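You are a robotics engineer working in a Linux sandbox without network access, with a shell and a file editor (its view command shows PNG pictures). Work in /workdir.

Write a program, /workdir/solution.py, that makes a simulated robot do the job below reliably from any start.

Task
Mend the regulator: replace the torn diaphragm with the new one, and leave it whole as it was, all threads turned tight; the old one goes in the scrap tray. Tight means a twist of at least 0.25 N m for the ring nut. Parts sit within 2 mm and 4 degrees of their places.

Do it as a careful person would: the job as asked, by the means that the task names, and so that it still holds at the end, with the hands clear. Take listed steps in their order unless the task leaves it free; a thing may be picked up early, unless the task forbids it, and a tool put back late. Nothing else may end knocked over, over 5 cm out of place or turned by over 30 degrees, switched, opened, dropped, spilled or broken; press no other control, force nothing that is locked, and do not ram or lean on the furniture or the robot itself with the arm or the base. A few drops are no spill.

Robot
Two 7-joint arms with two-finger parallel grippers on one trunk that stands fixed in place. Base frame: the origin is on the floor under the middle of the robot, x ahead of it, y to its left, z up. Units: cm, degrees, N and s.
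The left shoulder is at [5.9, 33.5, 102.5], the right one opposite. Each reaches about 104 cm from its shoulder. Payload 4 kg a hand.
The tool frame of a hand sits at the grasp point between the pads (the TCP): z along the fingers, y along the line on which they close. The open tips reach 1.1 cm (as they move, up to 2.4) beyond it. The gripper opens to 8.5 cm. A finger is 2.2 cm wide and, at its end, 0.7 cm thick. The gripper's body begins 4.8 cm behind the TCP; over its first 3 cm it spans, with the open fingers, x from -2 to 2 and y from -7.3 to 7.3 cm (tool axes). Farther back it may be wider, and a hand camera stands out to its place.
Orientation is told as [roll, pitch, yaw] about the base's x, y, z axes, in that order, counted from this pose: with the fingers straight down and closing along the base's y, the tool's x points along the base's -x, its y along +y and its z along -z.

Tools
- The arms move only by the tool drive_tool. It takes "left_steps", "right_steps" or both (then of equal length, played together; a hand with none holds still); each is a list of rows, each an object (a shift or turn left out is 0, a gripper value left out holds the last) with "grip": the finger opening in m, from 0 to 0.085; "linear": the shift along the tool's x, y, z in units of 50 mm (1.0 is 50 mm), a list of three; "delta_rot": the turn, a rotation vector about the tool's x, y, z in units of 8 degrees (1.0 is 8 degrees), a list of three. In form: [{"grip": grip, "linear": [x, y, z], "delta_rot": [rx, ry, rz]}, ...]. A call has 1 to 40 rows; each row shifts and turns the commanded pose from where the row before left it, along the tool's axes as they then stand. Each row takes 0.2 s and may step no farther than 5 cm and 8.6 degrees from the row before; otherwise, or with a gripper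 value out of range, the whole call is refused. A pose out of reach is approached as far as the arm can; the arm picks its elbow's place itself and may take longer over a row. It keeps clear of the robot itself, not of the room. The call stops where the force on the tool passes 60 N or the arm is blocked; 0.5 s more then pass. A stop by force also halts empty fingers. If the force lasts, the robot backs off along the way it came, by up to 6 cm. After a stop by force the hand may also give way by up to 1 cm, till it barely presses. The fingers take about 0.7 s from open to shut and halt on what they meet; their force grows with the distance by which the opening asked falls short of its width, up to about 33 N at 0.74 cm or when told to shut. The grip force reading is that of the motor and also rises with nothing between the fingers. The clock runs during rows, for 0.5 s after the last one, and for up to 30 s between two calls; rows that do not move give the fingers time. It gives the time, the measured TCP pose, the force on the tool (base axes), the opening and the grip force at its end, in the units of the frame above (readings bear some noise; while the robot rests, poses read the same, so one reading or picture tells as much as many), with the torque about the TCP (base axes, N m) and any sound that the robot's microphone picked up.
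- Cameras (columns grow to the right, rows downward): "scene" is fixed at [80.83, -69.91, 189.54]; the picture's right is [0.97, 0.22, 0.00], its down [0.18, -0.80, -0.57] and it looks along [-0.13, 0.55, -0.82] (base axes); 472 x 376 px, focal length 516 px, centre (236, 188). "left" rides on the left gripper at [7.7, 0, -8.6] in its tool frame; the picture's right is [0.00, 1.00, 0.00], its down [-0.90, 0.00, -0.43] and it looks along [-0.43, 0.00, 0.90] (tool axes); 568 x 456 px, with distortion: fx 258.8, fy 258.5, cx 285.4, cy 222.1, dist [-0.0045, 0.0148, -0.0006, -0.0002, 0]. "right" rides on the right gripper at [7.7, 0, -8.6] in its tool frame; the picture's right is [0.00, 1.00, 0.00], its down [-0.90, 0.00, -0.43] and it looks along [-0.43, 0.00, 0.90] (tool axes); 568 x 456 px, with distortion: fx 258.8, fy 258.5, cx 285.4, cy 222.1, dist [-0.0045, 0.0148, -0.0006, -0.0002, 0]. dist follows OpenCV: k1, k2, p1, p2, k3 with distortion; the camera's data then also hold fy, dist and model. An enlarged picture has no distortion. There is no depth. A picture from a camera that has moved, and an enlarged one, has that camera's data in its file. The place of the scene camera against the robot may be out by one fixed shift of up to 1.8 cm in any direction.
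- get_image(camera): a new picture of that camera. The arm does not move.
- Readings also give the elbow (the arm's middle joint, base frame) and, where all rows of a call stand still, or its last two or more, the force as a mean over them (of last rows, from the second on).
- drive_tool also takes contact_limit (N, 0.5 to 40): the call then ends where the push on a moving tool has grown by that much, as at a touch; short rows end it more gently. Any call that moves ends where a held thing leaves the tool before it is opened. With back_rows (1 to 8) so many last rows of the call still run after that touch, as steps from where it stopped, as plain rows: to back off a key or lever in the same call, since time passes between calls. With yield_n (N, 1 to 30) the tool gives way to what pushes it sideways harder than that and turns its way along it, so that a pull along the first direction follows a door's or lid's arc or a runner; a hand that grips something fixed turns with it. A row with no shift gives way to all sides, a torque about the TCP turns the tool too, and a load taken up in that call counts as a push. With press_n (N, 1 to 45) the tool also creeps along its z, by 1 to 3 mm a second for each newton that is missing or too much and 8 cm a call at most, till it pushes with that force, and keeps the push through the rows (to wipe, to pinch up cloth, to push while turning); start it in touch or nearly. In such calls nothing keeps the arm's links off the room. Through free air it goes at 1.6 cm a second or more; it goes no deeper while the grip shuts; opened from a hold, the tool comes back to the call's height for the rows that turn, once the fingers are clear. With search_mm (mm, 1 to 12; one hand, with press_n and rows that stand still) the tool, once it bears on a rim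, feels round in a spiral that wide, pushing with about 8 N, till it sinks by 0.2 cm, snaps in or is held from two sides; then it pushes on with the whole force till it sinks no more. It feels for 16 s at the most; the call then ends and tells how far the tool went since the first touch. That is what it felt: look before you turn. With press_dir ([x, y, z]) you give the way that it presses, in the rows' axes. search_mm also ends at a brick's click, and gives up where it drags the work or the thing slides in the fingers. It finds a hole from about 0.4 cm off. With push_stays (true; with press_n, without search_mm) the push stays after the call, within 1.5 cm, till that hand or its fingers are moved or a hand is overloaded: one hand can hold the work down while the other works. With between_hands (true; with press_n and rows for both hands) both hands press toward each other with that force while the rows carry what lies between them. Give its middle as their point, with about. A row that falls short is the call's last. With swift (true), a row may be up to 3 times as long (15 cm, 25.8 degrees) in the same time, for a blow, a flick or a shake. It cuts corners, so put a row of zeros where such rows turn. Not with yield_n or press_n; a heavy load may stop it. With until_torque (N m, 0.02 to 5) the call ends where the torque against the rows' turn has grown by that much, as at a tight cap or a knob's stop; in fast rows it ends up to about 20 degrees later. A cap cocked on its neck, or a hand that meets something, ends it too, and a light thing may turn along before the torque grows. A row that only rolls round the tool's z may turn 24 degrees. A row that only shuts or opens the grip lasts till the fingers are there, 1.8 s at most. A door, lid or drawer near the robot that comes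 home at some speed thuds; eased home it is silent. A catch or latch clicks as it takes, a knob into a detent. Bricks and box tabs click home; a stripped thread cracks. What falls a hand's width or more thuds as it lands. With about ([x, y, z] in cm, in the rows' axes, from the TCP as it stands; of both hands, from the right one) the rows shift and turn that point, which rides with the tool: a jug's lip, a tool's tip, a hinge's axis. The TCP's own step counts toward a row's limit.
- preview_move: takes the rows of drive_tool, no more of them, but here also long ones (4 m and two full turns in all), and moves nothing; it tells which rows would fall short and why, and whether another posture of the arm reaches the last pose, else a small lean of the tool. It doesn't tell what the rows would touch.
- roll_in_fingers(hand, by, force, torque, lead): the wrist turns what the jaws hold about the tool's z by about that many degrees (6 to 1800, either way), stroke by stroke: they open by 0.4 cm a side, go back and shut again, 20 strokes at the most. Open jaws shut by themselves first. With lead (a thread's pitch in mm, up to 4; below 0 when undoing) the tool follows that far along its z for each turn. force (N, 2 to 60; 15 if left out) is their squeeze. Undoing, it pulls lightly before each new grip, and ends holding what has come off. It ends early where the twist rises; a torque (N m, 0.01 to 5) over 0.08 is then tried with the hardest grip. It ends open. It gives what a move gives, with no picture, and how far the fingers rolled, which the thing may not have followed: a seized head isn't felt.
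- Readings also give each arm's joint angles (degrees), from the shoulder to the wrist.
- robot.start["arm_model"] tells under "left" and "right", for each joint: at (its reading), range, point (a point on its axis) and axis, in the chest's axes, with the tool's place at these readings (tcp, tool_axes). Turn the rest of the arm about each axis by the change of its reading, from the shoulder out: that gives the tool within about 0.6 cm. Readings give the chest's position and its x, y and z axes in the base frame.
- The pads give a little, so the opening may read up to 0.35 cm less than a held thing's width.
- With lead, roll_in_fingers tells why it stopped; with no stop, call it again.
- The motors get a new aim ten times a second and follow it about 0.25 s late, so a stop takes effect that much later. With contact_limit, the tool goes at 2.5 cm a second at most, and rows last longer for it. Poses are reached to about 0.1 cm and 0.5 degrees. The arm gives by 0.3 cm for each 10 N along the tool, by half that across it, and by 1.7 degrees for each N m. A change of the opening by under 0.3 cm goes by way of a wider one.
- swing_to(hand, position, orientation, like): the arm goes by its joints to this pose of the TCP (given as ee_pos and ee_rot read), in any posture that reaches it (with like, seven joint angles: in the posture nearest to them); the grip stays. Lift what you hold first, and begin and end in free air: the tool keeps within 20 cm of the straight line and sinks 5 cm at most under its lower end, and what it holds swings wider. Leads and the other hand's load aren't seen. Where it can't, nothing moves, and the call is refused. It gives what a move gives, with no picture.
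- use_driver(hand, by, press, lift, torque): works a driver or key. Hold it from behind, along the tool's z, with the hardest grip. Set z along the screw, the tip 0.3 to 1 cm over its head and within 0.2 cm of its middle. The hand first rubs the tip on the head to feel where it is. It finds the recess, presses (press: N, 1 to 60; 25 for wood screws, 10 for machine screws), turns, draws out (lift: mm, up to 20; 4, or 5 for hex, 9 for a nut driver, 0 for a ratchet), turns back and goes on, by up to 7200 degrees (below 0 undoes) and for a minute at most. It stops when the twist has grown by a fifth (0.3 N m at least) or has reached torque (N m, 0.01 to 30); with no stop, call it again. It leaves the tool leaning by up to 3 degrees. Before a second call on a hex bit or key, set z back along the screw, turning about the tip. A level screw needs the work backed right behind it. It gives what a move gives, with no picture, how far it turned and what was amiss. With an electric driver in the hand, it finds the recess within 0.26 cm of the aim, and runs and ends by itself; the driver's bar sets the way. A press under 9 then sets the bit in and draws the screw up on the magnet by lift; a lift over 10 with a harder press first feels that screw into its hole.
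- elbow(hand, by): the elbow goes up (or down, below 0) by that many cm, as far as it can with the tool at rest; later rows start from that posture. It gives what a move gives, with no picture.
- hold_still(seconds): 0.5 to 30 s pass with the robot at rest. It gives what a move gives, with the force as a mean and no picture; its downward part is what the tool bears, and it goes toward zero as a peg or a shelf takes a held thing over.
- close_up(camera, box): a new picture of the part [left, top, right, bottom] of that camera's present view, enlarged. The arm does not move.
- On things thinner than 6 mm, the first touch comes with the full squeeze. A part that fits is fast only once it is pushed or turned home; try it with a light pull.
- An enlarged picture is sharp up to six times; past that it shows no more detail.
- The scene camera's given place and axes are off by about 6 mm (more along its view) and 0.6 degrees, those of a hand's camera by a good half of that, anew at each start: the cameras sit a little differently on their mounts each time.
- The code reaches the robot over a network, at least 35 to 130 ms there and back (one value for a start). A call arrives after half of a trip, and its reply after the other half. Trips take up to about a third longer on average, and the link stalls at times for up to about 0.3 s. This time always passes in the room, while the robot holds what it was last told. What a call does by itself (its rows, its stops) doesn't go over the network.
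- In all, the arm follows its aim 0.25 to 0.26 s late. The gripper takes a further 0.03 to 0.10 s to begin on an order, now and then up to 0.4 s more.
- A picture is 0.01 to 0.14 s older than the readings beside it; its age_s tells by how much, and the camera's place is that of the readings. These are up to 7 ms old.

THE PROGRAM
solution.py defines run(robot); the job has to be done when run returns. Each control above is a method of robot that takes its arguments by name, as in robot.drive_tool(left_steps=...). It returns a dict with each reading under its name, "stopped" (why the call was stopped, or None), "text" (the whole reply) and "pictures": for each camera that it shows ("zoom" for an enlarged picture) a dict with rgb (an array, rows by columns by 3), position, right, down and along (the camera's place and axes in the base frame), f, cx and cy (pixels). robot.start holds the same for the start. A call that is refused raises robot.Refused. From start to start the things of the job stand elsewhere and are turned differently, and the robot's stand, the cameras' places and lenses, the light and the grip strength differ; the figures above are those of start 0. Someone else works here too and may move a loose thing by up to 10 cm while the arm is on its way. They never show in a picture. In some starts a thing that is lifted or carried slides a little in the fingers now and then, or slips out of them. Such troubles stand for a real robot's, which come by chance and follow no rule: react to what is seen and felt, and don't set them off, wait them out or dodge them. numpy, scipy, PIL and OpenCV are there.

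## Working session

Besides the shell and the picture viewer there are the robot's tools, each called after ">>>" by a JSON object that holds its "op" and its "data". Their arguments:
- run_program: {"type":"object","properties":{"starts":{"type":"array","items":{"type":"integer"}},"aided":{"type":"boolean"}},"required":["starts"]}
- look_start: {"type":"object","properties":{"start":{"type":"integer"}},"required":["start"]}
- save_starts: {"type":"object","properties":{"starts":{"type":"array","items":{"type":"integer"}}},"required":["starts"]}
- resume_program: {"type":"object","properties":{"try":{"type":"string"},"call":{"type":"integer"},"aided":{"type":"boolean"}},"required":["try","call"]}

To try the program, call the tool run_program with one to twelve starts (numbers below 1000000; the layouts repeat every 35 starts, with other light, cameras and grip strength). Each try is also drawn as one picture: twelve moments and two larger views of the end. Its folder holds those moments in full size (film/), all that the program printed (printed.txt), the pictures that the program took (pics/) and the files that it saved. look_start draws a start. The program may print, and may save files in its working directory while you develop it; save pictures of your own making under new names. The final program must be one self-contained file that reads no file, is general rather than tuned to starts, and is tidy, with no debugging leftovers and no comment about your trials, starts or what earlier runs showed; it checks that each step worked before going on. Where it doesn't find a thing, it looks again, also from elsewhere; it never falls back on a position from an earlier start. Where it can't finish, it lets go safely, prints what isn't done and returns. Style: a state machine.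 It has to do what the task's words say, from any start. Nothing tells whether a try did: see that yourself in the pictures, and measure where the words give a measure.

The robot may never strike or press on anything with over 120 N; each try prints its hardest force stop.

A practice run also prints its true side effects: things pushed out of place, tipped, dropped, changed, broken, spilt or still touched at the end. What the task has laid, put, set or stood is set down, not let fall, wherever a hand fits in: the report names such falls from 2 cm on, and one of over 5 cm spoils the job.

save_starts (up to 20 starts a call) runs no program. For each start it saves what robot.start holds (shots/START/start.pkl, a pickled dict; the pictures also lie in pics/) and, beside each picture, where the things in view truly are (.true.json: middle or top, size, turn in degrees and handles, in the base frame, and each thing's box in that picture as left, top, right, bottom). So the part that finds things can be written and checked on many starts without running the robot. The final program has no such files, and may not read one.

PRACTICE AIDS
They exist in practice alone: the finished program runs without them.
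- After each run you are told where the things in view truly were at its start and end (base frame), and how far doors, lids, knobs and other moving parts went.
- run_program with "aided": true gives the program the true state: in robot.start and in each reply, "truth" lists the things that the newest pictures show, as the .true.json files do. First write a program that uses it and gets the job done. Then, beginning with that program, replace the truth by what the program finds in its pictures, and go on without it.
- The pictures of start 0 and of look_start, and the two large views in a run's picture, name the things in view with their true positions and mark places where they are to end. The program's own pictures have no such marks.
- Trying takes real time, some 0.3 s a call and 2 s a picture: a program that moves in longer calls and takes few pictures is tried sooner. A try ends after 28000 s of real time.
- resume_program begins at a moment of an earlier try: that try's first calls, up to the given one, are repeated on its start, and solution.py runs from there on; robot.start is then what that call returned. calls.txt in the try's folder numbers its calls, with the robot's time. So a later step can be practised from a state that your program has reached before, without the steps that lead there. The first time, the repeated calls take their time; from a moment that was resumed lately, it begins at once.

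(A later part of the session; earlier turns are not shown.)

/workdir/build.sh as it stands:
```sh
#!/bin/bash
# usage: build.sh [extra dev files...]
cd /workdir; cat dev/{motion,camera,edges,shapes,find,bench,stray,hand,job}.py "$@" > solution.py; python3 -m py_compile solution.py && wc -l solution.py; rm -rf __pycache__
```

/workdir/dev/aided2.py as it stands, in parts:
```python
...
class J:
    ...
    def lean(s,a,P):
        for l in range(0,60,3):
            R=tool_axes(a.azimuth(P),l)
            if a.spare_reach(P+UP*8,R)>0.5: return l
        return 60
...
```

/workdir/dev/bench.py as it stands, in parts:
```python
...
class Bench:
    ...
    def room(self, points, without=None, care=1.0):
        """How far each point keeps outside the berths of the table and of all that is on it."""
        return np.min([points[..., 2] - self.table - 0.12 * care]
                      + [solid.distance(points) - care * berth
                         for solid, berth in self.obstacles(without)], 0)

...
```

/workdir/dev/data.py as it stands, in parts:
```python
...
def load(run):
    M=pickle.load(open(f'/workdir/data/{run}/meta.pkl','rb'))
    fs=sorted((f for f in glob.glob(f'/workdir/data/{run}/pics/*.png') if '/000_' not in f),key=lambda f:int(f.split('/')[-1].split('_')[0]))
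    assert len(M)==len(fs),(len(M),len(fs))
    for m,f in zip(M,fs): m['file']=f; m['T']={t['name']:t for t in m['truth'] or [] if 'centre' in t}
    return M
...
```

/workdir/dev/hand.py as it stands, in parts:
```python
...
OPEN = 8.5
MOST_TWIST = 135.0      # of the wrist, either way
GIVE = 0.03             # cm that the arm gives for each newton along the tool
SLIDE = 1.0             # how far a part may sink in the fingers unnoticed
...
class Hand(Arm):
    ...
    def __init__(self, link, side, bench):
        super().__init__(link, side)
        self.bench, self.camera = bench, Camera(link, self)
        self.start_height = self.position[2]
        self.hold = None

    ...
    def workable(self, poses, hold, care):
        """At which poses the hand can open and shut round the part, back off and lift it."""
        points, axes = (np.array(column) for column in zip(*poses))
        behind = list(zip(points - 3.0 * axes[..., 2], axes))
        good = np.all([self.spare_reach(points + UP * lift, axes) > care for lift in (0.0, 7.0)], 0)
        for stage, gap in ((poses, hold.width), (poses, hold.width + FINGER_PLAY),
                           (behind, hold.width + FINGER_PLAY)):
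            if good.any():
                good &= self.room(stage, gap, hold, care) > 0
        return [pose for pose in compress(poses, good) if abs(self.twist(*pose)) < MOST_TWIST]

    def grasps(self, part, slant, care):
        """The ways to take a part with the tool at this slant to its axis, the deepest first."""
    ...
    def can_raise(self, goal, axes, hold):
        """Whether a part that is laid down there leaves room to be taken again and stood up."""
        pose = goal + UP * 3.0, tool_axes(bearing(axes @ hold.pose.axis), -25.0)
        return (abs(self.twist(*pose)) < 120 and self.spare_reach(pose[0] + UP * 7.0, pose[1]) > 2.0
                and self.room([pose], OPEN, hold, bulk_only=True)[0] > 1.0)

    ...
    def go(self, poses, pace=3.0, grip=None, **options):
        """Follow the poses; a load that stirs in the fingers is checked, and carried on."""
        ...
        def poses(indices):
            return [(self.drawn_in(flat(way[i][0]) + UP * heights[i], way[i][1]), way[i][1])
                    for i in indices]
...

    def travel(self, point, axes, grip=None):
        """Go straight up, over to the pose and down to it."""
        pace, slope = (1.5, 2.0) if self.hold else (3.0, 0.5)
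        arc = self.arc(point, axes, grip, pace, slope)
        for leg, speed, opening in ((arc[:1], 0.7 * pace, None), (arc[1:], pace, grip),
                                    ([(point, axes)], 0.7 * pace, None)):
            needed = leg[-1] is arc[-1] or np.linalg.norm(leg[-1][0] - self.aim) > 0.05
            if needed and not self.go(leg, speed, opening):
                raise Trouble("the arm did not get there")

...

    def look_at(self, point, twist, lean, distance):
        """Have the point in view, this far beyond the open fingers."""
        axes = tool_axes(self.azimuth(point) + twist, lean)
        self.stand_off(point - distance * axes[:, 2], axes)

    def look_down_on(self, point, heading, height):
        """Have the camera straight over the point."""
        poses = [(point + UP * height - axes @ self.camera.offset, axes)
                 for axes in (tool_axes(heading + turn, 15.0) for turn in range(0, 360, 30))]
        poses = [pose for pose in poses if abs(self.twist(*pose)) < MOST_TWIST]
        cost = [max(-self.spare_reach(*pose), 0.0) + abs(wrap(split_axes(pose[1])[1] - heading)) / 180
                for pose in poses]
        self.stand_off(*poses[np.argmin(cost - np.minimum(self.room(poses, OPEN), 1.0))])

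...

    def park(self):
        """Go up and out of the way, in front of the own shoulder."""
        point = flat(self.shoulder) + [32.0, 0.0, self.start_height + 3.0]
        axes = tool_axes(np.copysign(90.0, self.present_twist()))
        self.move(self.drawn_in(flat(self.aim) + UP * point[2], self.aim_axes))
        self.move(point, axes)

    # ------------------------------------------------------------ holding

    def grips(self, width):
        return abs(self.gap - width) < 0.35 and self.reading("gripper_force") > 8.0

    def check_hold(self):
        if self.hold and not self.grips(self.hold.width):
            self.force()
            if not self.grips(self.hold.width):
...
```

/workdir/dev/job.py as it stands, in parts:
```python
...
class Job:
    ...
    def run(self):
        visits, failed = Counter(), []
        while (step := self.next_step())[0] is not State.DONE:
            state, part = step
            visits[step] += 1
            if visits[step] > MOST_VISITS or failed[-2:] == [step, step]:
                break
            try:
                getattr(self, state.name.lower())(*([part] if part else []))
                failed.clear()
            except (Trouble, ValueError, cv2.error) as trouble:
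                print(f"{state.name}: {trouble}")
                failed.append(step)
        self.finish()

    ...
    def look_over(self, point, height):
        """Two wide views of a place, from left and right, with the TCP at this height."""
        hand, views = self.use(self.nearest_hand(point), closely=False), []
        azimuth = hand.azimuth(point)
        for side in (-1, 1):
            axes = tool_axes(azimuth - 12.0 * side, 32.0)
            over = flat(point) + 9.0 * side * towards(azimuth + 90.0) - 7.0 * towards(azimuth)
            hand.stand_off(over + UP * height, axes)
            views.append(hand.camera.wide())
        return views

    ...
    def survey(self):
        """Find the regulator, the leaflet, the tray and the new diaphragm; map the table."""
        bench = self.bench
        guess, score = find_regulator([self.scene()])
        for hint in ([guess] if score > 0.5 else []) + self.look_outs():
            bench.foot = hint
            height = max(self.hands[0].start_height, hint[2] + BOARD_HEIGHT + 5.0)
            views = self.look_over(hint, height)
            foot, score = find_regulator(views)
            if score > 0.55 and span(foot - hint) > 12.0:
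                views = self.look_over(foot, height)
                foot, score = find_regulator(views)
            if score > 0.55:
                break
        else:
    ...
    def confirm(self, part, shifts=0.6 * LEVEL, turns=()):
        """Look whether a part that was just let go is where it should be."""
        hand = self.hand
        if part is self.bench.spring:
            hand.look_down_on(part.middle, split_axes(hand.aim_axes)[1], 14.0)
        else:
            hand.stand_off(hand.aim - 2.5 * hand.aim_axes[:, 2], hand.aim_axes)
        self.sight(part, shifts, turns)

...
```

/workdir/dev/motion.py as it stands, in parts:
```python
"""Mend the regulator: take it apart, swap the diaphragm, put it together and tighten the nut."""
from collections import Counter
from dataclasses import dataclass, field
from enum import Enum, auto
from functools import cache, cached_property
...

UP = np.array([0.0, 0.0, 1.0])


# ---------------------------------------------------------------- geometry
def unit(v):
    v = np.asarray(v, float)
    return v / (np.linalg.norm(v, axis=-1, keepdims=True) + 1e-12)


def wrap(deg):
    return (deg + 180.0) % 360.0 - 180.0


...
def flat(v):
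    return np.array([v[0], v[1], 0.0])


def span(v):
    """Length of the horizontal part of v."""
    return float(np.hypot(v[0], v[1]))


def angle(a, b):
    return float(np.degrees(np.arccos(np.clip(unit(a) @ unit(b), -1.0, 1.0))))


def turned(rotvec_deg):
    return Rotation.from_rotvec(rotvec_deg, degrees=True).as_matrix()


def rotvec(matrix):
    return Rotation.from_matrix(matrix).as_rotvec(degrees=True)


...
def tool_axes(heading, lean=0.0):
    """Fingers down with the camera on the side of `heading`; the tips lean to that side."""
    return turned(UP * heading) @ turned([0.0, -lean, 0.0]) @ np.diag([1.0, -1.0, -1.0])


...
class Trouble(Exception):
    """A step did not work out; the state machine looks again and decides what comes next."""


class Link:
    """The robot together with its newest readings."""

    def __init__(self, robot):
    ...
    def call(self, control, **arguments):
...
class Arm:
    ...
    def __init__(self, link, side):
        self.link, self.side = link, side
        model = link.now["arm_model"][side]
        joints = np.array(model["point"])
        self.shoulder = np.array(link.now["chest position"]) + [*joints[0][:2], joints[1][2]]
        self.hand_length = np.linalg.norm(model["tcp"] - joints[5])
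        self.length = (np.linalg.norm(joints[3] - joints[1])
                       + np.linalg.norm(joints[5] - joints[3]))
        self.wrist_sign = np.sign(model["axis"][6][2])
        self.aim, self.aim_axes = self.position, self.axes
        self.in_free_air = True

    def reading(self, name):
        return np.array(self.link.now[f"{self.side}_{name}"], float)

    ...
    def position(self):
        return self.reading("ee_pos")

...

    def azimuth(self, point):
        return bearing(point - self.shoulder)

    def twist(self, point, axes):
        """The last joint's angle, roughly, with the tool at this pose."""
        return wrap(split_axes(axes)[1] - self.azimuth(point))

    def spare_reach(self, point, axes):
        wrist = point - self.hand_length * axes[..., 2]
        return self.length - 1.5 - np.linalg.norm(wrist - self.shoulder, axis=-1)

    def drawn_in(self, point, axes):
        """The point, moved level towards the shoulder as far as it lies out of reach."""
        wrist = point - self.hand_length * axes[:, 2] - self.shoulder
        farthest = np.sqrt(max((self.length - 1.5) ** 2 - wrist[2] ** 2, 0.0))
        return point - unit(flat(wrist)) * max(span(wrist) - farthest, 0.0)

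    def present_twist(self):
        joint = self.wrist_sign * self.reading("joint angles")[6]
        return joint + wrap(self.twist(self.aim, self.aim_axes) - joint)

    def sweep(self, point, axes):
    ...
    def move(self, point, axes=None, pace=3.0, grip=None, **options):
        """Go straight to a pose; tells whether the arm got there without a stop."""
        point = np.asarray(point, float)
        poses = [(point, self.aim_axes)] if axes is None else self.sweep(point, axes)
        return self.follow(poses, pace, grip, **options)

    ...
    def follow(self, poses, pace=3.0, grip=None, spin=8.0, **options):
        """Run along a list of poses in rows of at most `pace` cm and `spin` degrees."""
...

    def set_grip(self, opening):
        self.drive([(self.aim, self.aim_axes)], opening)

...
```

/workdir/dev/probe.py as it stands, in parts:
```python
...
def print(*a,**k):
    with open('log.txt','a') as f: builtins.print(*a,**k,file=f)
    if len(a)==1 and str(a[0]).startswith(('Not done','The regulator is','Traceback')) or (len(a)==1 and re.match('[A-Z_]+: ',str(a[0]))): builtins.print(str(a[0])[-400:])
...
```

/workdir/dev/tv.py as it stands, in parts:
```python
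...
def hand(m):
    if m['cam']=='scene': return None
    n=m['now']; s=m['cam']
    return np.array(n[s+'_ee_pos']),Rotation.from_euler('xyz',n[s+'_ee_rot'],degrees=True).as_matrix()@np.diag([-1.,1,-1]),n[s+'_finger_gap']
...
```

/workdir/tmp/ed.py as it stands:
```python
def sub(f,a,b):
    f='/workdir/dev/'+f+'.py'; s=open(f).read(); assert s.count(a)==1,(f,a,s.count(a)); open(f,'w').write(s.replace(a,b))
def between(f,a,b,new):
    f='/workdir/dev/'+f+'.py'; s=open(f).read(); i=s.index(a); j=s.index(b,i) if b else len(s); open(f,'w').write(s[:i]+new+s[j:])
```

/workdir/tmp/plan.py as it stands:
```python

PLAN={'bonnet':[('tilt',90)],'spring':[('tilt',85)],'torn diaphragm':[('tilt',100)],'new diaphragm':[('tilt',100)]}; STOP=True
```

```bash
cd /workdir; cat dev/find.py dev/edges.py
```

```text
# ---------------------------------------------------------------- finding things

TABLE_HEIGHTS = (56.0, 94.0)  # the range that is searched
WORK_RADIUS = 125.0
TRAY_HALF, TRAY_HEIGHT, TRAY_FLOOR = (5.95, 4.95), 2.5, 0.4
BOARD_LENGTH, BOARD_HEIGHT = 44.0, 27.0


def placed(points, origin, yaw):
    """Points given along and across a thing, in the base frame; origin and yaw may be arrays."""
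    cos, sin = np.cos(np.radians(yaw))[..., None], np.sin(np.radians(yaw))[..., None]
    u, v, z = np.asarray(points, float).T
    return np.asarray(origin)[..., None, :] + np.stack(
        [u * cos - v * sin, u * sin + v * cos, z + 0 * cos], -1)


def mirrored(points):
    return [(a * u, b * v, z) for u, v, z in points for a in (-1, 1) for b in (-1, 1)]


BRASS_POINTS = mirrored([(1.5, 1.5, 6.8), (0.7, 0.7, 8.0), (0.7, 0.7, 9.5), (5.2, 0.4, 2.8)])
PLATE_POINTS = mirrored([(4.0, 3.1, 0.6), (2.0, 3.4, 0.6), (5.8, 1.7, 0.6)])
BARE_POINTS = mirrored([(8.0, 3.0, 0.0), (6.5, 5.0, 0.0), (3.5, 5.0, 0.0)])


def find_regulator(views):
    """The foot of the regulator and how well it fits (up to 1).

    A print of it has the right colours too, but not the right depth, in two views least of all.
    """
    paints = [[cv2.GaussianBlur((view.colours[name] & ~view.hidden).astype(np.float32), (0, 0), 1.5)
               for name in ("brass", "blue")] for view in views]

    def score(guesses):
        total, count = 0.0, 0.0
        for view, (brass, blue) in zip(views, paints):
            top, plate, bare = (view.project(placed(points, guesses[:, :3], guesses[:, 3]))
                                for points in (BRASS_POINTS, PLATE_POINTS, BARE_POINTS))
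            seen = np.mean(view.inside(top) & ~view.lookup(view.hidden, top), 1) > 0.7
            fit = (view.lookup(brass, top).mean(1) + view.lookup(blue + 0.3 * brass, plate).mean(1)
                   - view.lookup(blue + brass, bare).mean(1)) / 2
            total, count = total + seen * fit, count + seen
        return total / np.maximum(count, min(len(views), 2))

    seeds = []
    for view, (brass, blue) in zip(views, paints):
        pixels = np.argwhere((brass > 0.8) & (cv2.dilate(blue, np.ones((31, 31))) > 0.6))[:, ::-1]
        pixels = pixels[::len(pixels) // 120 + 1]
        for height in np.arange(*TABLE_HEIGHTS, 2.0):
            feet = view.on_level(pixels, height + 7.0) - 7.0 * UP
            seeds += [np.column_stack([feet, np.full(len(feet), yaw)]) for yaw in range(0, 180, 20)]
    seeds = np.vstack(seeds)
    seeds = seeds[np.hypot(seeds[:, 0], seeds[:, 1]) < WORK_RADIUS]
    if not len(seeds):
        return np.zeros(3), 0.0
    scores = np.concatenate([score(part) for part in np.array_split(seeds, len(seeds) // 4000 + 1)])
    best, noise = seeds[np.argsort(-scores)[:200]], np.random.default_rng(0)
    for spread in np.geomspace(1.0, 0.1, 10):
        tries = np.vstack([best] + [best + spread * noise.normal(size=best.shape) * [1, 1, 1.5, 8]
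                                    for _ in range(12)])
        best = tries[np.argsort(-score(tries))[:100]]
    return best[0, :3], float(score(best[:1])[0])


def blobs(view, mask, height, smallest, largest):
    """The patches of a mask with an area in this range (cm^2), as points on a level."""
    count, labels, stats, centres = cv2.connectedComponentsWithStats(mask.astype(np.uint8))
    found = []
    for label in range(1, count):
        centre = view.on_level(centres[label], height)
        area = stats[label, cv2.CC_STAT_AREA] / view.scale(centre) ** 2
        if smallest < area < largest and span(centre) < WORK_RADIUS:
            found.append(view.on_level(np.argwhere(labels == label)[:, ::-1], height))
    return found


def outline_box(points):
    """Centre, length, width and bearing of the smallest level rectangle round the points."""
    (x, y), (length, width), yaw = cv2.minAreaRect(points[:, :2].astype(np.float32))
    if length < width:
        length, width, yaw = width, length, yaw + 90.0
    return np.array([x, y, points[0, 2]]), length, width, yaw


def plate_bearing(views, foot):
    """Which way the regulator's blue plate runs."""
    points = np.vstack([view.on_level(np.argwhere(view.colours["blue"] & ~view.hidden)[:, ::-1],
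                                      foot[2] + 0.6) for view in views]) - foot
    points = points[np.hypot(points[:, 0], points[:, 1]) < 8.5]
    return float(max(np.arange(0.0, 180.0, 0.5), key=lambda yaw: np.sum(np.clip(
        (np.array([6.5, 3.8]) - np.abs(points @ turned(UP * yaw))[:, :2]).min(1), -1.0, 0.3))))


class Overlap:
    """Tells how well the outline of some convex bodies covers a mask near a point (0 to 1)."""

    def __init__(self, view, mask, unknown, point, radius):
        self.view = view
        self.open = ~unknown & view.cover([point + block(*[(-radius, radius)] * 2, (0.0,))])
        self.mask = mask & self.open

    def __call__(self, hulls):
        cover = self.view.cover(hulls) & self.open
        return np.count_nonzero(cover & self.mask) / max(np.count_nonzero(cover | self.mask), 1)


def climb(score, steps):
    """The offsets with the best score, searched in shrinking steps."""
    best = np.zeros(len(steps))
    top = score(best)
    for size in (1.0, 0.5, 0.25, 0.125):
        better = True
        while better:
            better = False
            for step in size * np.vstack([np.diag(steps), -np.diag(steps)]):
                value = score(best + step)
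                if value > top + 1e-4:
                    best, top, better = best + step, value, True
    return best, top


def find_tray(view, table, unknown):
    """How well the scrap tray shows (0 to 1), and the box that it fills."""
    found = [(0.0, None)]
    for points in blobs(view, view.colours["red"] & ~unknown, table + TRAY_HEIGHT / 2, 45, 260):
        centre, _, _, yaw = outline_box(points)
        foot = flat(centre) + UP * table
        overlap = Overlap(view, view.colours["red"], unknown, centre, 11.0)
        for turn in (yaw, yaw + 90.0):
            def box(x, foot=foot, turn=turn):
                return standing_box(foot + flat(x), turn + x[2], *TRAY_HALF, TRAY_HEIGHT)
            best, fit = climb(lambda x: overlap(box(x).hulls()), [1.0, 1.0, 6.0])
            found.append((fit, box(best)))
    return max(found, key=lambda item: item[0])


def raised_points(views, table):
    """Points over the table, from details that show in two of the views."""
    sift, matcher = cv2.SIFT_create(contrastThreshold=0.02), cv2.BFMatcher()
    details = [(view, *sift.detectAndCompute(view.rgb, (~view.hidden).astype(np.uint8)))
               for view in views]
    points = [np.zeros((0, 3))]
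    for (one, spots1, looks1), (two, spots2, looks2) in combinations(details, 2):
        if min(len(spots1), len(spots2)) < 5:
            continue
        pairs = [a for a, b in matcher.knnMatch(looks1, looks2, 2) if a.distance < 0.85 * b.distance]
        if not pairs:
            continue
        ray1 = one.ray([spots1[pair.queryIdx].pt for pair in pairs])
        ray2 = two.ray([spots2[pair.trainIdx].pt for pair in pairs])
        normal, apart = np.cross(ray1, ray2), two.position - one.position
        sine = np.linalg.norm(normal, axis=1) + 1e-9
        depth = np.sum(np.cross(apart, ray2) * normal, 1) / sine ** 2
        good = (sine > 0.12) & (np.abs(normal @ apart) / sine < 0.25) & (depth > 10) & (depth < 80)
        points.append((one.position + depth[:, None] * ray1)[good])
    points = np.vstack(points)
    return points[(points[:, 2] > table + 1.5) & (points[:, 2] < table + 40.0)]


def find_board(points, table, regulator):
    """A box round the leaflet that stands by the work, or None."""
    points = points[np.linalg.norm((points - regulator)[:, :2], axis=1) > 9.0]
    if len(points) < 12:
        return None
    trios = points[np.random.default_rng(0).integers(len(points), size=(1500, 3))]
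    normals = unit(np.cross(trios[:, 1] - trios[:, 0], trios[:, 2] - trios[:, 0]))
    near = np.abs(np.einsum("tpk,tk->tp", points - trios[:, :1], normals)) < 0.6
    near &= ((np.abs(normals[:, 2]) < 0.7) & (np.linalg.norm(normals, axis=1) > 0.5))[:, None]
    face = points[near[near.sum(1).argmax()]]
    if len(face) < 12:
        return None
    middle = face.mean(0)
    normal = np.linalg.svd(face - middle, full_matrices=False)[2][2]
    normal *= np.sign(normal @ (regulator - middle))
    along = unit(np.cross(UP, normal))
    slope = np.cross(normal, along)
    first, last = np.percentile((face - middle) @ along, [2, 98])
    ends = np.array([min(first - 5.0, last - BOARD_LENGTH), max(last + 5.0, first + BOARD_LENGTH)])
    top = max(np.percentile(face[:, 2], 98) + 3.0, table + BOARD_HEIGHT)
    heights = (np.array([table - 1.0, top]) - middle[2]) / slope[2]
    return Box(middle + ends.mean() * along + heights.mean() * slope - 6.0 * normal,
               np.column_stack([along, slope, normal]),
               np.array([np.ptp(ends) / 2, np.ptp(heights) / 2, 6.0]))


class TableMap:
    """A grid over the table round the regulator: where it is bare, and where it ends."""

    STEP, COUNT = 0.5, 181

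    def __init__(self, views, foot):
        steps = self.STEP * (np.arange(self.COUNT) - self.COUNT // 2)
        self.points = foot + np.stack(np.meshgrid(steps, steps, [0.0], indexing="ij"), -1)[:, :, 0]
        near = np.linalg.norm(self.points - foot, axis=2) < 13.0
        seen, bare = np.zeros(near.shape), np.zeros(near.shape)
        for view in views:
            pixels = view.project(self.points)
            shown = view.inside(pixels) & ~view.lookup(view.hidden, pixels)
            smooth = cv2.erode((view.colours["grey"] & ~view.busy).astype(np.uint8), None)
            plain, light = shown & (view.lookup(smooth, pixels) > 0), view.lookup(view.rgb, pixels).mean(2)
            if np.any(plain & near):
                plain &= light > 0.75 * np.median(light[plain & near])
                labels = cv2.connectedComponents(plain.astype(np.uint8), connectivity=4)[1]
                bare += labels == np.bincount(labels[plain & near]).argmax()
                seen += shown
        sure = np.argwhere((bare > 0.75 * seen) | near)[:, ::-1].astype(np.int32)
        top = cv2.fillConvexPoly(np.zeros(near.shape, np.uint8), cv2.convexHull(sure), 1)
        self.bare_radius, self.to_edge = (
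            self.STEP * cv2.distanceTransform(np.pad(mask, 1), cv2.DIST_L2, 5)[1:-1, 1:-1]
            for mask in (top * (bare > 0), top))

    def at(self, grid, points):
        """The values of a grid at these points; nought outside it."""
        index = np.rint((points - self.points[0, 0])[..., :2] / self.STEP) + 1
        return np.pad(grid, 1)[tuple(np.moveaxis(index.clip(0, self.COUNT + 1).astype(int), -1, 0))]

    def holds(self, points):
        return self.at(self.to_edge, points) > 0

    def block(self, point, radius):
        """Note that something stands here."""
        apart = np.linalg.norm((self.points - point)[..., :2], axis=2)
        self.bare_radius = np.minimum(self.bare_radius, np.maximum(apart - radius, 0.0))


# ---------------------------------------------------------------- round parts in pictures

MOUNT_PLAY = 0.3  # cm and degrees by which a camera may sit off its given place
ANY, WARMER, COOLER, LIGHTER, DARKER = (0, 0), (0, 1), (0, -1), (1, 0), (-1, 0)


@dataclass
class Pose:
    """Where a round part is: the middle of its underside and the way its axis points."""
    base: np.ndarray
    axis: np.ndarray = field(default_factory=UP.copy)

    @property
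    def tilt(self):
        return angle(self.axis, UP)

    @property
    def frame(self):
        return turned(swing(UP, self.axis + [1e-9, 0.0, 0.0]))

    def at(self, height):
        return self.base + height * self.axis

    def seen_from(self, point, axes):
        """This pose in the frame of a tool."""
        return Pose((self.base - point) @ axes, self.axis @ axes)

    def carried_to(self, point, axes):
        """This pose, given in the frame of a tool, in the base frame."""
        return Pose(point + axes @ self.base, axes @ self.axis)


@dataclass(frozen=True)
class Shape:
    """A body of revolution.

    tiers: (bottom, top, inner radius, outer radius) of the solid that hides edges.
    rings: (radius, height, rounding, cue) of the circles that show as edges. The cue tells how
    the inner side differs from the outer one.
    walls: (radius, bottom, top, cue) of the cylinders whose flanks show.
    """
    tiers: tuple
    rings: tuple
    walls: tuple = ()

    @property
    def height(self):
        return max(tier[1] for tier in self.tiers)

    @property
    def radius(self):
        return max(tier[3] for tier in self.tiers)

    def with_part(self, other, height):
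        """This shape with another one standing `height` above its underside."""
        return Shape(
            self.tiers + tuple((a + height, b + height, i, o) for a, b, i, o in other.tiers),
            self.rings + tuple((r, z + height, t, cue) for r, z, t, cue in other.rings),
            self.walls + tuple((r, a + height, b + height, cue) for r, a, b, cue in other.walls))

    def contour(self, pose, eye):
        """Points on all edges as seen from `eye`, their outward normals and their cues."""
        side = unit(np.cross(pose.axis, eye - pose.base))
        front = np.cross(side, pose.axis)
        points, normals, cues = [], [], []
        for radius, height, rounding, cue in self.rings:
            turn = np.linspace(0, 2 * np.pi, 24 + int(24 * radius), endpoint=False)[:, None]
            out = front * np.cos(turn) + side * np.sin(turn)
            ring = pose.at(height) + radius * out
            normal = unit(np.cross(np.cross(pose.axis, out), ring - eye))
            normal *= np.sign(np.sum(normal * out, 1, keepdims=True))
            points.append(ring + rounding * normal)
            normals.append(normal)
            cues += [cue] * len(ring)
        for radius, bottom, top, cue in self.walls:
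            cosine = min(radius / max(front @ (eye - pose.base), 1e-6), 1.0)
            heights = np.linspace(bottom, top, 12)[:, None]
            for sign in (-1, 1):
                out = front * cosine + side * sign * np.sqrt(1 - cosine ** 2)
                points.append(pose.at(heights) + radius * out)
                normals.append(np.tile(out, (12, 1)))
                cues += [cue] * 12
        return np.vstack(points), np.vstack(normals), np.array(cues)

    def hides(self, pose, points, eye):
        """Which of the points lie behind the body."""
        path = (points[:, None] - pose.base
                + unit(eye - points)[:, None] * np.geomspace(0.08, 7.0, 45)[:, None])
        height = path @ pose.axis
        radius = np.linalg.norm(path - height[..., None] * pose.axis, axis=2)
        return np.any([(height > bottom) & (height < top) & (radius > inner) & (radius < outer)
                       for bottom, top, inner, outer in self.tiers], (0, 2))


class Body(NamedTuple):
    """A shape at a pose."""
    shape: Shape
    pose: Pose

    def hulls(self, grow=0.0):
        turn = np.linspace(0, 2 * np.pi, 16, endpoint=False)
        circle = np.column_stack([np.cos(turn), np.sin(turn)]) @ self.pose.frame[:, :2].T
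        return [np.vstack([self.pose.at(height) + (outer + grow) * circle
                           for height in (bottom - grow, top + grow)])
                for bottom, top, _, outer in self.shape.tiers]

    @property
    def lowest(self):
        return np.vstack(self.hulls())[:, 2].min()

    def distance(self, points):
        height = (points - self.pose.base) @ self.pose.axis
        radius = np.linalg.norm(points - self.pose.at(height[..., None]), axis=-1)
        return np.min([outside([np.maximum(bottom - height, height - top),
                                np.maximum(radius - outer, (inner or -outer) - radius)])
                       for bottom, top, inner, outer in self.shape.tiers], 0)


class Box(NamedTuple):
    """A box: its middle, its axes and half its sizes."""
    middle: np.ndarray
    axes: np.ndarray
    half: np.ndarray

    def hulls(self, grow=0.0):
        return [self.middle + (block(*[(-1, 1)] * 3) * (self.half + grow)) @ self.axes.T]

    def distance(self, points):
        return outside(np.moveaxis(np.abs((points - self.middle) @ self.axes) - self.half, -1, 0))


def outside(excess):
    """The distance from a solid, given how far points lie beyond each of its bounds."""
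    return np.linalg.norm(np.maximum(excess, 0.0), axis=0) + np.minimum(np.max(excess, 0), 0.0)


def standing_box(foot, yaw, half_length, half_width, height):
    return Box(foot + UP * height / 2, turned(UP * yaw), np.array([half_length, half_width, height / 2]))


def edge_strength(change, cues):
    """How much a change of tones along the outward normal looks like the edge that is sought."""
    return np.where(cues.any(-1), -np.sum(cues * change, -1), np.linalg.norm(change, axis=-1))


class Tracer:
    """Follows the visible edges of a shape in one view."""

    def __init__(self, view, shape, pose, others):
        self.view, self.shape = view, shape
        points, normals, cues = shape.contour(pose, view.position)
        self.pixels = view.project(points)
        self.seen = view.inside(self.pixels, 4) & ~view.lookup(view.hidden, self.pixels)
        for body, place in [(shape, pose), *others]:
            self.seen &= ~body.hides(place, points, view.position)
        self.normals = unit(view.project(points + 0.01 * normals) - self.pixels)[self.seen]
        self.pixels, self.cues = self.pixels[self.seen], cues[self.seen, None]
        self.scale = view.scale(pose.at(shape.height / 2))

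    def travel(self, pose):
        """How far the edges move outward (cm) if the shape goes to this pose."""
        points = self.shape.contour(pose, self.view.position)[0][self.seen]
        return np.sum((self.view.project(points) - self.pixels) * self.normals, 1) / self.scale

    def best_shift(self, reach):
        """The edges' outward travel (cm) for the shift in the picture that fits them best."""
        step = max(0.04, reach / 18) * self.scale
        tones = cv2.GaussianBlur(self.view.tones, (0, 0), 0.6 * step)
        steps = np.arange(-reach * self.scale, reach * self.scale + step, step)
        shifts = np.stack(np.meshgrid(steps, steps), -1).reshape(-1, 2)
        pixels, normals = self.pixels[:, None] + shifts, step * self.normals[:, None]
        change = (self.view.lookup(tones, pixels + normals)
                  - self.view.lookup(tones, pixels - normals))
        score = np.tanh(edge_strength(change, self.cues) / 0.12).sum(0)
        return self.normals @ shifts[score.argmax()] / self.scale

    def match(self, reach):
        """For each point the outward distance (cm) to the nearest good edge, and its weight."""
        count = max(int(reach * self.scale), 3) + 2
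        steps = np.arange(-count, count + 1.0)
        line = self.pixels[:, None] + steps[:, None] * self.normals[:, None]
        tones = cv2.remap(self.view.tones, line.astype(np.float32), None, cv2.INTER_LINEAR,
                          borderMode=cv2.BORDER_REPLICATE)
        strength = edge_strength(tones[:, 2:] - tones[:, :-2], self.cues)
        before, middle, after = strength[:, :-2], strength[:, 1:-1], strength[:, 2:]
        worth = np.tanh(middle / 0.06) * ((middle > before) & (middle >= after) & (middle > 0.015))
        best = np.arange(len(line)), (worth * np.exp(-(steps[2:-2] / count) ** 2)).argmax(1)
        bend = np.minimum(before[best] - 2 * middle[best] + after[best], -1e-9)
        fine = np.clip(0.5 * (before[best] - after[best]) / bend, -0.5, 0.5)
        return (steps[2:-2][best[1]] + fine) / self.scale, worth[best]


def fit_shape(views, shape, guess, shifts, turns=(), others=(), mount=None):
    """Fit a shape to the edges in the views; gives its pose and the share of edges that agree.

    `shifts` (cm) and `turns` (degrees) are vectors: each a way in which the pose may differ from
    the guess, as long as the difference that is to be expected. If `mount` is given, the camera's
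    place on the hand is fitted as well and written into it.
    """
    shifts, turns = np.reshape(shifts, (-1, 3)), np.reshape(turns, (-1, 3))
    half, cut = shape.height / 2, [len(shifts), len(shifts) + len(turns)]

    def pose_of(x):
        shift, turn, play = np.split(x, cut)
        if mount is not None:
            mount[:] = MOUNT_PLAY * play
            for view in views:
                view.remount(mount)
        axis = turned(turn @ turns) @ guess.axis
        return Pose(guess.at(half) + shift @ shifts - half * axis, axis)

    x = np.zeros(cut[1] + (0 if mount is None else 6))
    widest = 2.0 * np.linalg.norm(shifts, axis=1).max() + (0.0 if mount is None else 0.6)
    for stage, reach in enumerate((widest, 0.25, 0.18, 0.13, 0.1, 0.07, 0.07, 0.07)):
        tracers = [Tracer(view, shape, pose_of(x), others) for view in views]
        tracers = [tracer for tracer in tracers if len(tracer.pixels) >= 20]
        if not tracers:
            return guess, 0.0
        if stage == 0:
            offset = np.concatenate([tracer.best_shift(reach) for tracer in tracers])
            worth, noise = np.ones_like(offset), 0.3
        else:
            offset, worth = np.hstack([tracer.match(reach) for tracer in tracers])
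            noise = reach / 3
        nudged = (pose_of(x + 0.01 * way) for way in np.eye(len(x)))
        slope = np.column_stack([np.concatenate([tracer.travel(pose) for tracer in tracers]) / 0.01
                                 for pose in nudged])
        step = np.zeros_like(x)
        for _ in range(6):
            weight = 0.3 * worth / (noise ** 2 + (offset - slope @ step) ** 2)
            step = np.linalg.solve(slope.T @ (slope * weight[:, None]) + np.eye(len(x)),
                                   slope.T @ (weight * offset) - x)
        x += step
    return pose_of(x), float(np.mean((np.abs(offset - slope @ step) < 0.035) & (worth > 0)))
```

```bash
cd /workdir; python3 - <<'E'
import pickle,glob,numpy as np
for f in sorted(glob.glob('/workdir/shots/*/start.pkl'))[:20]:
    s=pickle.load(open(f,'rb')); print(f.split('/')[-2],s['left_joint angles'],s['right_joint angles'],s['left_ee_pos'],s['right_ee_pos'])
E
cat > tmp/e.py <<'E'
from ed import *
sub('motion','''    """A step did not work out; the state machine looks again and decides what comes next."""
''','''    """A step did not work out; the state machine looks again and decides what comes next."""


class OutOfReach(Trouble):
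    """The arm's joints did not let it get to a pose."""
''')
sub('motion','from collections import Counter\n','from collections import Counter\nfrom contextlib import suppress\n')
sub('motion','''        self.aim, self.aim_axes = self.position, self.axes
        self.in_free_air = True
''','''        self.home = flat(self.shoulder) + [32.0, 0.0, self.position[2] + 3.0]
        self.home_posture = [*self.reading("joint angles")[:6].tolist(), 0.0]
        self.aim, self.aim_axes = self.position, self.axes
        self.in_free_air = True
''')
sub('motion','''    def azimuth(self, point):''','''    @property
    def wrist(self):
        """The last joint's angle, counted anticlockwise from above."""
        return self.wrist_sign * self.reading("joint angles")[6]

    @property
    def wound_up(self):
        """Whether the wrist has flipped or is near to that, as may happen after a steep lean."""
        forearm, bend = self.reading("joint angles")[4:6]
        return bend < 0.0 or abs(forearm) > 80.0

    def azimuth(self, point):''')
sub('motion','''        joint = self.wrist_sign * self.reading("joint angles")[6]
        return joint + wrap(self.twist(self.aim, self.aim_axes) - joint)
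''','''        return self.wrist + wrap(self.twist(self.aim, self.aim_axes) - self.wrist)
''')
sub('motion','''    def set_grip(self, opening):''','''    def rise(self):
        """Go straight up into free air, rolling away from the wrist's end stop."""
        axes = self.aim_axes @ turned(UP * (self.wrist - np.clip(self.wrist, -135.0, 135.0)))
        self.follow([(self.drawn_in(flat(self.aim) + UP * self.home[2], axes), axes)])

    def unwind(self):
        """Swing the arm back into a plain posture."""
        self.rise()
        self.link.call("swing_to", hand=self.side, position=self.home.tolist(),
                       orientation=[0.0, 0.0, 180.0], like=self.home_posture)
        self.aim, self.aim_axes = self.position, self.axes

    def park(self):
        """Go up and out of the way, in front of the own shoulder."""
        if self.wound_up:
            self.unwind()
        self.rise()
        self.move(self.home, tool_axes(np.copysign(90.0, self.present_twist())))

    def set_grip(self, opening):''')
sub('hand',"        self.start_height = self.position[2]\n","")
sub('job',"self.hands[0].start_height, hint","self.hands[0].home[2] - 3.0, hint")
between('hand','    def park(self):','    # ------------------------------------------------------------ holding','')
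between('hand','    def travel(self, point, axes, grip=None):','    def look_at(','''    def cross(self, point, axes, grip):
        """Go straight up, over to the pose and down to it; tells whether the joints allowed it."""
        pace, slope = (1.5, 2.0) if self.hold else (3.0, 0.5)
        arc = self.arc(point, axes, grip, pace, slope)
        for leg, speed, opening in ((arc[:1], 0.7 * pace, None), (arc[1:], pace, grip),
                                    ([(point, axes)], 0.7 * pace, None)):
            needed = leg[-1] is arc[-1] or np.linalg.norm(leg[-1][0] - self.aim) > 0.05
            if needed and not self.go(leg, speed, opening):
                if self.link.now["stopped"]:
                    raise Trouble(f"the arm was stopped: {self.link.now['stopped']}")
                return False
        return True

    def travel(self, point, axes, grip=None):
        """Go to a pose by a clear way; from a plain posture, if it can't be done from this one."""
        if (self.wound_up and not self.hold) or not self.cross(point, axes, grip):
            self.unwind()
            if not self.cross(point, axes, grip):
                raise OutOfReach("the arm did not get there")

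    def stand_off(self, point, axes):
        """Bring the open hand as near to a pose as is clear and within reach."""
        for lift in np.arange(0.0, 30.0):
            pose = self.drawn_in(point + UP * lift, axes), axes
            if self.room([pose], OPEN)[0] > 1.0:
                break
        with suppress(OutOfReach):
            self.travel(*pose, grip=OPEN)

''')
E
cd tmp && python3 e.py; cd ..; grep -n "out of reach" -r runs/*/printed.txt runs/*/log.txt data/*/log.txt 2>/dev/null | cut -c1-260 | head -20
```

```text
0 [-6.0, 15.5, -38.1, 86.6, 9.6, 81.2, 147.4] [-38.8, 30.9, -75.7, 85.4, 29.9, 86.6, 143.4] [42.53, 17.48, 107.47] [46.71, -27.79, 106.43]
1 [-21.4, 23.3, 23.8, 78.6, -9.3, 80.0, -135.0] [47.9, 26.0, -2.3, 81.0, 1.1, 73.0, 129.6] [43.86, 61.12, 104.5] [37.43, 3.88, 100.16]
10 [-7.8, 28.9, -41.3, 79.6, 19.0, 78.5, 146.2] [-22.4, 33.5, -62.7, 83.4, 29.8, 80.9, 139.0] [51.02, 18.73, 102.54] [49.89, -21.65, 102.3]
11 [2.0, 18.8, -34.7, 82.5, 10.7, 82.0, 143.2] [-44.8, 20.6, -83.7, 88.6, 20.5, 89.0, 141.2] [43.77, 14.02, 107.23] [39.5, -23.6, 110.84]
12 [-1.0, 12.8, -29.4, 85.0, 6.3, 83.9, 151.6] [1.9, 18.7, -36.1, 77.4, 10.9, 87.3, 143.0] [42.15, 18.33, 109.35] [43.87, -13.8, 110.16]
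13 [-5.6, 16.7, -39.2, 87.4, 10.7, 79.6, 145.7] [-24.0, 18.8, -61.4, 88.1, 16.5, 82.9, 141.9] [42.81, 16.84, 106.37] [41.73, -19.3, 107.89]
14 [4.6, 7.8, 35.7, 86.6, -4.6, 87.1, -148.9] [52.6, 27.5, 0.6, 68.7, -0.3, 83.8, 127.9] [39.35, 48.8, 111.52] [36.95, 7.16, 105.47]
15 [-1.8, 6.6, 30.0, 87.5, -3.3, 86.8, -148.1] [47.7, 23.3, -0.1, 81.2, 0.0, 75.4, 132.2] [38.12, 49.78, 111.48] [37.59, 1.95, 102.29]
16 [-6.9, 17.2, -44.0, 76.8, 11.9, 90.7, 144.3] [-33.5, 35.0, -73.8, 88.2, 33.9, 82.2, 137.9] [42.99, 16.31, 112.34] [47.99, -25.54, 102.43]
17 [-24.4, 18.1, -63.4, 79.4, 16.1, 92.2, 142.7] [-33.9, 30.6, -70.4, 85.0, 28.8, 84.5, 143.3] [41.66, 19.46, 113.08] [47.59, -26.24, 105.43]
18 [-17.6, 23.4, -43.7, 83.4, 16.2, 79.6, 153.3] [-24.3, 31.5, -62.1, 83.5, 27.8, 81.5, 141.7] [48.74, 24.13, 104.9] [49.32, -22.83, 103.38]
19 [-31.9, 37.9, -78.4, 84.7, 37.0, 87.1, 134.3] [-2.2, 16.3, -37.5, 76.3, 9.9, 90.6, 145.9] [48.52, 24.47, 103.92] [43.13, -15.95, 112.47]
2 [14.0, 21.5, -24.3, 79.6, 8.8, 80.8, 141.8] [-47.8, 15.9, -79.6, 89.5, 15.6, 87.6, 148.0] [44.84, 10.19, 105.87] [38.87, -24.56, 111.06]
3 [-19.1, 25.6, -48.6, 83.1, 19.2, 79.8, 149.9] [-23.1, 17.4, -58.0, 89.4, 14.8, 81.4, 144.0] [49.05, 23.43, 104.42] [41.56, -19.68, 107.34]
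4 [-7.9, 13.9, -38.7, 84.6, 8.7, 84.5, 149.3] [-21.8, 17.4, -56.7, 89.5, 14.7, 81.0, 143.9] [42.12, 18.44, 109.54] [41.69, -19.42, 107.07]
5 [-7.1, 32.1, -46.6, 75.9, 23.0, 81.5, 141.6] [-20.1, 32.3, -59.2, 82.1, 27.7, 81.0, 140.6] [51.75, 16.62, 103.02] [50.07, -21.16, 102.8]
6 [-2.4, 17.3, -38.8, 78.0, 10.7, 88.4, 144.6] [-33.5, 20.6, -74.1, 85.7, 19.8, 88.4, 139.8] [43.3, 15.44, 111.09] [40.96, -20.91, 110.53]
7 [9.7, 20.2, -28.6, 77.7, 9.6, 84.4, 142.3] [-16.1, 13.7, -46.2, 88.3, 9.9, 82.2, 149.4] [44.53, 11.55, 108.17] [41.44, -19.92, 108.38]
8 [-5.0, 29.9, -40.6, 76.8, 19.2, 80.2, 145.1] [-2.0, 19.7, -41.2, 80.5, 12.9, 84.4, 141.2] [51.54, 17.23, 103.05] [43.81, -14.02, 108.4]
9 [-8.4, 12.2, -35.6, 89.6, 7.2, 80.4, 152.2] [-34.0, 20.9, -75.4, 84.5, 20.2, 90.0, 139.5] [41.49, 19.8, 107.62] [40.91, -21.01, 111.29]
runs/003_start0/printed.txt:10:      ['left hand out of reach, approached as far as the arm can: row 7 (row 7: the arm would meet the other arm; short by 1.7 cm and 3.0 degrees)', "left joints allow a turn about the tool's z of: [20.0, -210.0]"]
runs/006_start0/printed.txt:2:      ['left hand out of reach, approached as far as the arm can: row 6 (row 6: joint 7 at its end (1 is at the shoulder); short by 0.5 cm and 3.0 degrees)', 'stopped in row 6 (left hand): the held thing left the tool; the command
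runs/006_start0/printed.txt:10:      ['left hand out of reach, approached as far as the arm can: row 2 (row 2: joint 6, 7 at its end (1 is at the shoulder); short by 0.3 cm and 1.0 degrees)']
runs/006_start0/printed.txt:15:      ['left hand out of reach, approached as far as the arm can: row 1 (row 1: joint 6, 7 at its end (1 is at the shoulder); short by 2.5 cm and 8.0 degrees)']
runs/006_start0/printed.txt:18:      ['left hand out of reach, approached as far as the arm can: row 1 (row 1: joint 6, 7 at its end (1 is at the shoulder); short by 1.0 cm and 3.0 degrees)']
runs/006_start0/printed.txt:23:      ['left hand out of reach, approached as far as the arm can: row 1 (row 1: joint 6, 7 at its end (1 is at the shoulder); short by 1.9 cm and 7.0 degrees)']
runs/006_start0/printed.txt:25:      ['left hand out of reach, approached as far as the arm can: row 1 (row 1: joint 6, 7 at its end (1 is at the shoulder); short by 2.5 cm and 6.0 degrees)']
runs/006_start0/printed.txt:27:      ['left hand out of reach, approached as far as the arm can: row 2 (row 2: joint 6, 7 at its end (1 is at the shoulder); short by 0.4 cm and 1.0 degrees)']
runs/006_start0/printed.txt:30:      ['left hand out of reach, approached as far as the arm can: row 1 (row 1: joint 6, 7 at its end (1 is at the shoulder); short by 1.7 cm and 7.0 degrees)']
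runs/006_start0/printed.txt:32:      ['left hand out of reach, approached as far as the arm can: row 1 (row 1: joint 6, 7 at its end (1 is at the shoulder); short by 2.5 cm and 7.0 degrees)']
runs/006_start0/printed.txt:37:      ['left hand out of reach, approached as far as the arm can: row 1 (row 1: joint 6, 7 at its end (1 is at the shoulder); short by 2.4 cm and 8.0 degrees)']
runs/006_start0/printed.txt:39:      ['left hand out of reach, approached as far as the arm can: row 1 (row 1: joint 6, 7 at its end (1 is at the shoulder); short by 2.4 cm and 7.0 degrees)']
runs/009_start0/printed.txt:29:      ['left hand out of reach, approached as far as the arm can: row 5 (row 5: joint 4 at its end (1 is at the shoulder); short by 2.3 cm and 0.0 degrees)']
runs/009_start0/printed.txt:31:      ['left hand out of reach, approached as far as the arm can: row 3 (row 3: joint 4 at its end (1 is at the shoulder); short by 2.3 cm and 1.0 degrees)']
runs/009_start0/printed.txt:33:      ['left hand out of reach, approached as far as the arm can: row 11 (row 11: joint 4 at its end (1 is at the shoulder); short by 0.4 cm and 1.0 degrees)']
runs/009_start0/printed.txt:37:      ['left hand out of reach, approached as far as the arm can: row 1 (row 1: joint 4 at its end (1 is at the shoulder); short by 1.3 cm and 1.0 degrees)']
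runs/031_start0/log.txt:35:   ! 309.5 ['left hand out of reach, approached as far as the arm can: row 6 (row 6: joint 7 at its end (1 is at the should']
runs/031_start0/log.txt:38:   ! 310.3 ['left hand out of reach, approached as far as the arm can: row 1 (row 1: joint 7 at its end (1 is at the should']
runs/031_start0/log.txt:41:   ! 311.1 ['left hand out of reach, approached as far as the arm can: row 1 (row 1: joint 7 at its end (1 is at the should']
runs/031_start0/log.txt:42:   ! 312.0 ['left hand out of reach, approached as far as the arm can: row 1 (row 1: joint 7 at its end (1 is at the should']
```

```bash
cd /workdir; cat > tmp/e.py <<'E'
from ed import *
sub('motion','''        self.length = (np.linalg.norm(joints[3] - joints[1])
                       + np.linalg.norm(joints[5] - joints[3]))
''','''        self.upper_arm = np.linalg.norm(joints[3] - joints[1])
        self.forearm = np.linalg.norm(joints[5] - joints[3])
        self.length = self.upper_arm + self.forearm - 1.5
        self.barred = []  # poses that the arm could not get to
''')
sub('motion',"return self.length - 1.5 - np.linalg","return self.length - np.linalg")
sub('motion',"max((self.length - 1.5) ** 2 -","max(self.length ** 2 -")
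sub('motion','''    def drawn_in(self, point, axes):''','''    def joints_allow(self, point, axes):
        """Whether elbow and wrist keep off their end stops at a pose that is within reach."""
        way = point - self.hand_length * axes[:, 2] - self.shoulder
        far = np.linalg.norm(way)
        cosine = (self.forearm ** 2 + far ** 2 - self.upper_arm ** 2) / (2 * self.forearm * far)
        dip = np.degrees(np.arccos(np.clip(cosine, -1.0, 1.0))) * unit(np.cross(UP, way))
        return (far > 32.0 and angle(turned(dip) @ way, axes[:, 2]) < 112.0
                and abs(self.twist(point, axes)) < MOST_TWIST
                and not any(span(point - other) < 10.0 and np.linalg.norm(rotvec(axes.T @ turn)) < 35.0
                            for other, turn in self.barred))

    def drawn_in(self, point, axes):''')
sub('motion','''UP = np.array([0.0, 0.0, 1.0])
''','''UP = np.array([0.0, 0.0, 1.0])
MOST_TWIST = 135.0  # of the wrist, either way
''')
sub('motion',"np.clip(self.wrist, -135.0, 135.0)","np.clip(self.wrist, -MOST_TWIST, MOST_TWIST)")
sub('hand',"MOST_TWIST = 135.0      # of the wrist, either way\n","")
sub('hand',"if abs(self.twist(*pose)) < MOST_TWIST]\n\n    def grasps","if self.joints_allow(*pose)]\n\n    def grasps")
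sub('hand','''        return (abs(self.twist(*pose)) < 120 and self.spare_reach(pose[0] + UP * 7.0, pose[1]) > 2.0
''','''        return (abs(self.twist(*pose)) < 120 and self.joints_allow(*pose)
                and self.spare_reach(pose[0] + UP * 7.0, pose[1]) > 2.0
''')
sub('hand','''                raise OutOfReach("the arm did not get there")
''','''                self.barred.append((point, axes))
                raise OutOfReach("the arm did not get there")
''')
sub('hand','''        with suppress(OutOfReach):
            self.travel(*pose, grip=OPEN)
''','''        self.travel(*pose, grip=OPEN)

    def look_from(self, point, axes):
        """For a look it will do to get near the pose."""
        with suppress(OutOfReach):
            self.stand_off(point, axes)
''')
sub('hand',"self.stand_off(point - distance * axes[:, 2], axes)","self.look_from(point - distance * axes[:, 2], axes)")
sub('hand',"self.stand_off(*poses[np.argmin","self.look_from(*poses[np.argmin")
sub('job',"hand.stand_off(over + UP * height, axes)","hand.look_from(over + UP * height, axes)")
sub('job',"hand.stand_off(hand.aim - 2.5","hand.look_from(hand.aim - 2.5")
sub('job',"failed[-2:] == [step, step]","failed[-3:] == [step] * 3")
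E
cd tmp && python3 e.py; cd ..; ./build.sh tmp/plan.py dev/probe.py dev/tumble.py; python3 -c "import solution"
```

```text
2145 solution.py
```

>>> {"op": "run_program", "data": {"starts": [0,15], "aided": true}}

```text
start 0: the program ran to its end; ended at 583 s after 325 calls; force stops 0; side effects: none; picture: runs/032_start0/film.png
truly, at the start (base frame, cm): diaphragm middle [64.0, 6.0, 75.1], turned -63.0 degrees; bonnet middle [57.3, -2.1, 82.3], turned -45.0 degrees; ring nut middle [57.3, -2.1, 80.2], turned -45.0 degrees; scrap tray top [74.4, -18.2, 74.4], turned -59.0 degrees; scrap tray middle [74.4, -18.2, 75.2], turned -59.0 degrees
truly, at the end (base frame, cm): 
truly, parts that move: brown kit box inner wall turns from 90 (shut) to 0 (open) degrees: 0 at the start, 0 to 0 on the way, 0 at the end; brown kit box wall top turns from 90 (shut) to 0 (open) degrees: -0 at the start, -0 to -0 on the way, -0 at the end; brown kit box front wall turns from 90 (shut) to 0 (open) degrees: -0 at the start, -0 to -0 on the way, -0 at the end
SCRAP: the torn diaphragm is not in the fingers
Not done: the new diaphragm is not in its place; the spring is not in its place; the bonnet is not in its place; the ring nut is not in its place; the ring nut is not tightened

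start 15: the program ran to its end; ended at 793 s after 406 calls; force stops 0; side effects: none; picture: runs/032_start15/film.png
truly, at the start (base frame, cm): diaphragm middle [67.1, 33.1, 75.1], turned 69.0 degrees; bonnet middle [52.0, 44.0, 82.3], turned 0.0 degrees; ring nut middle [52.0, 44.0, 80.2], turned 0.0 degrees; scrap tray top [66.5, 46.6, 74.4], turned 137.0 degrees
truly, at the end (base frame, cm): diaphragm middle [67.1, 33.1, 75.1], turned 69.0 degrees; spring middle [63.2, 56.8, 75.0], turned 13.0 degrees; bonnet middle [56.5, 33.2, 76.4], turned -37.0 degrees; ring nut middle [55.0, 53.0, 74.8], turned 39.0 degrees; torn diaphragm middle [52.0, 44.0, 80.7], turned 0.0 degrees; scrap tray top [66.5, 46.6, 74.4], turned 137.0 degrees
truly, parts that move: brown kit box inner wall turns from 90 (shut) to 0 (open) degrees: 0 at the start, 0 to 0 on the way, 0 at the end; brown kit box wall top turns from 90 (shut) to 0 (open) degrees: -0 at the start, -0 to -0 on the way, -0 at the end; brown kit box front wall turns from 90 (shut) to 0 (open) degrees: -0 at the start, -0 to -0 on the way, -0 at the end; brown kit box left front ear turns from 90 (shut) to 0 (open) degrees: -0 at the start, -0 to -0 on the way, -0 at the end; brown kit box right front ear turns from 90 (shut) to 0 (open) degrees: -0 at the start, -0 to -0 on the way, -0 at the end
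LAY_ASIDE: the bonnet is not where it was
SEARCH: the spring is nowhere to be seen
SEARCH: the spring is nowhere to be seen
SEARCH: the spring is nowhere to be seen
Not done: the new diaphragm is not in its place; the spring is not in its place; the bonnet is not in its place; the ring nut is not in its place; the torn diaphragm is not in the scrap tray; the ring nut is not tightened
```

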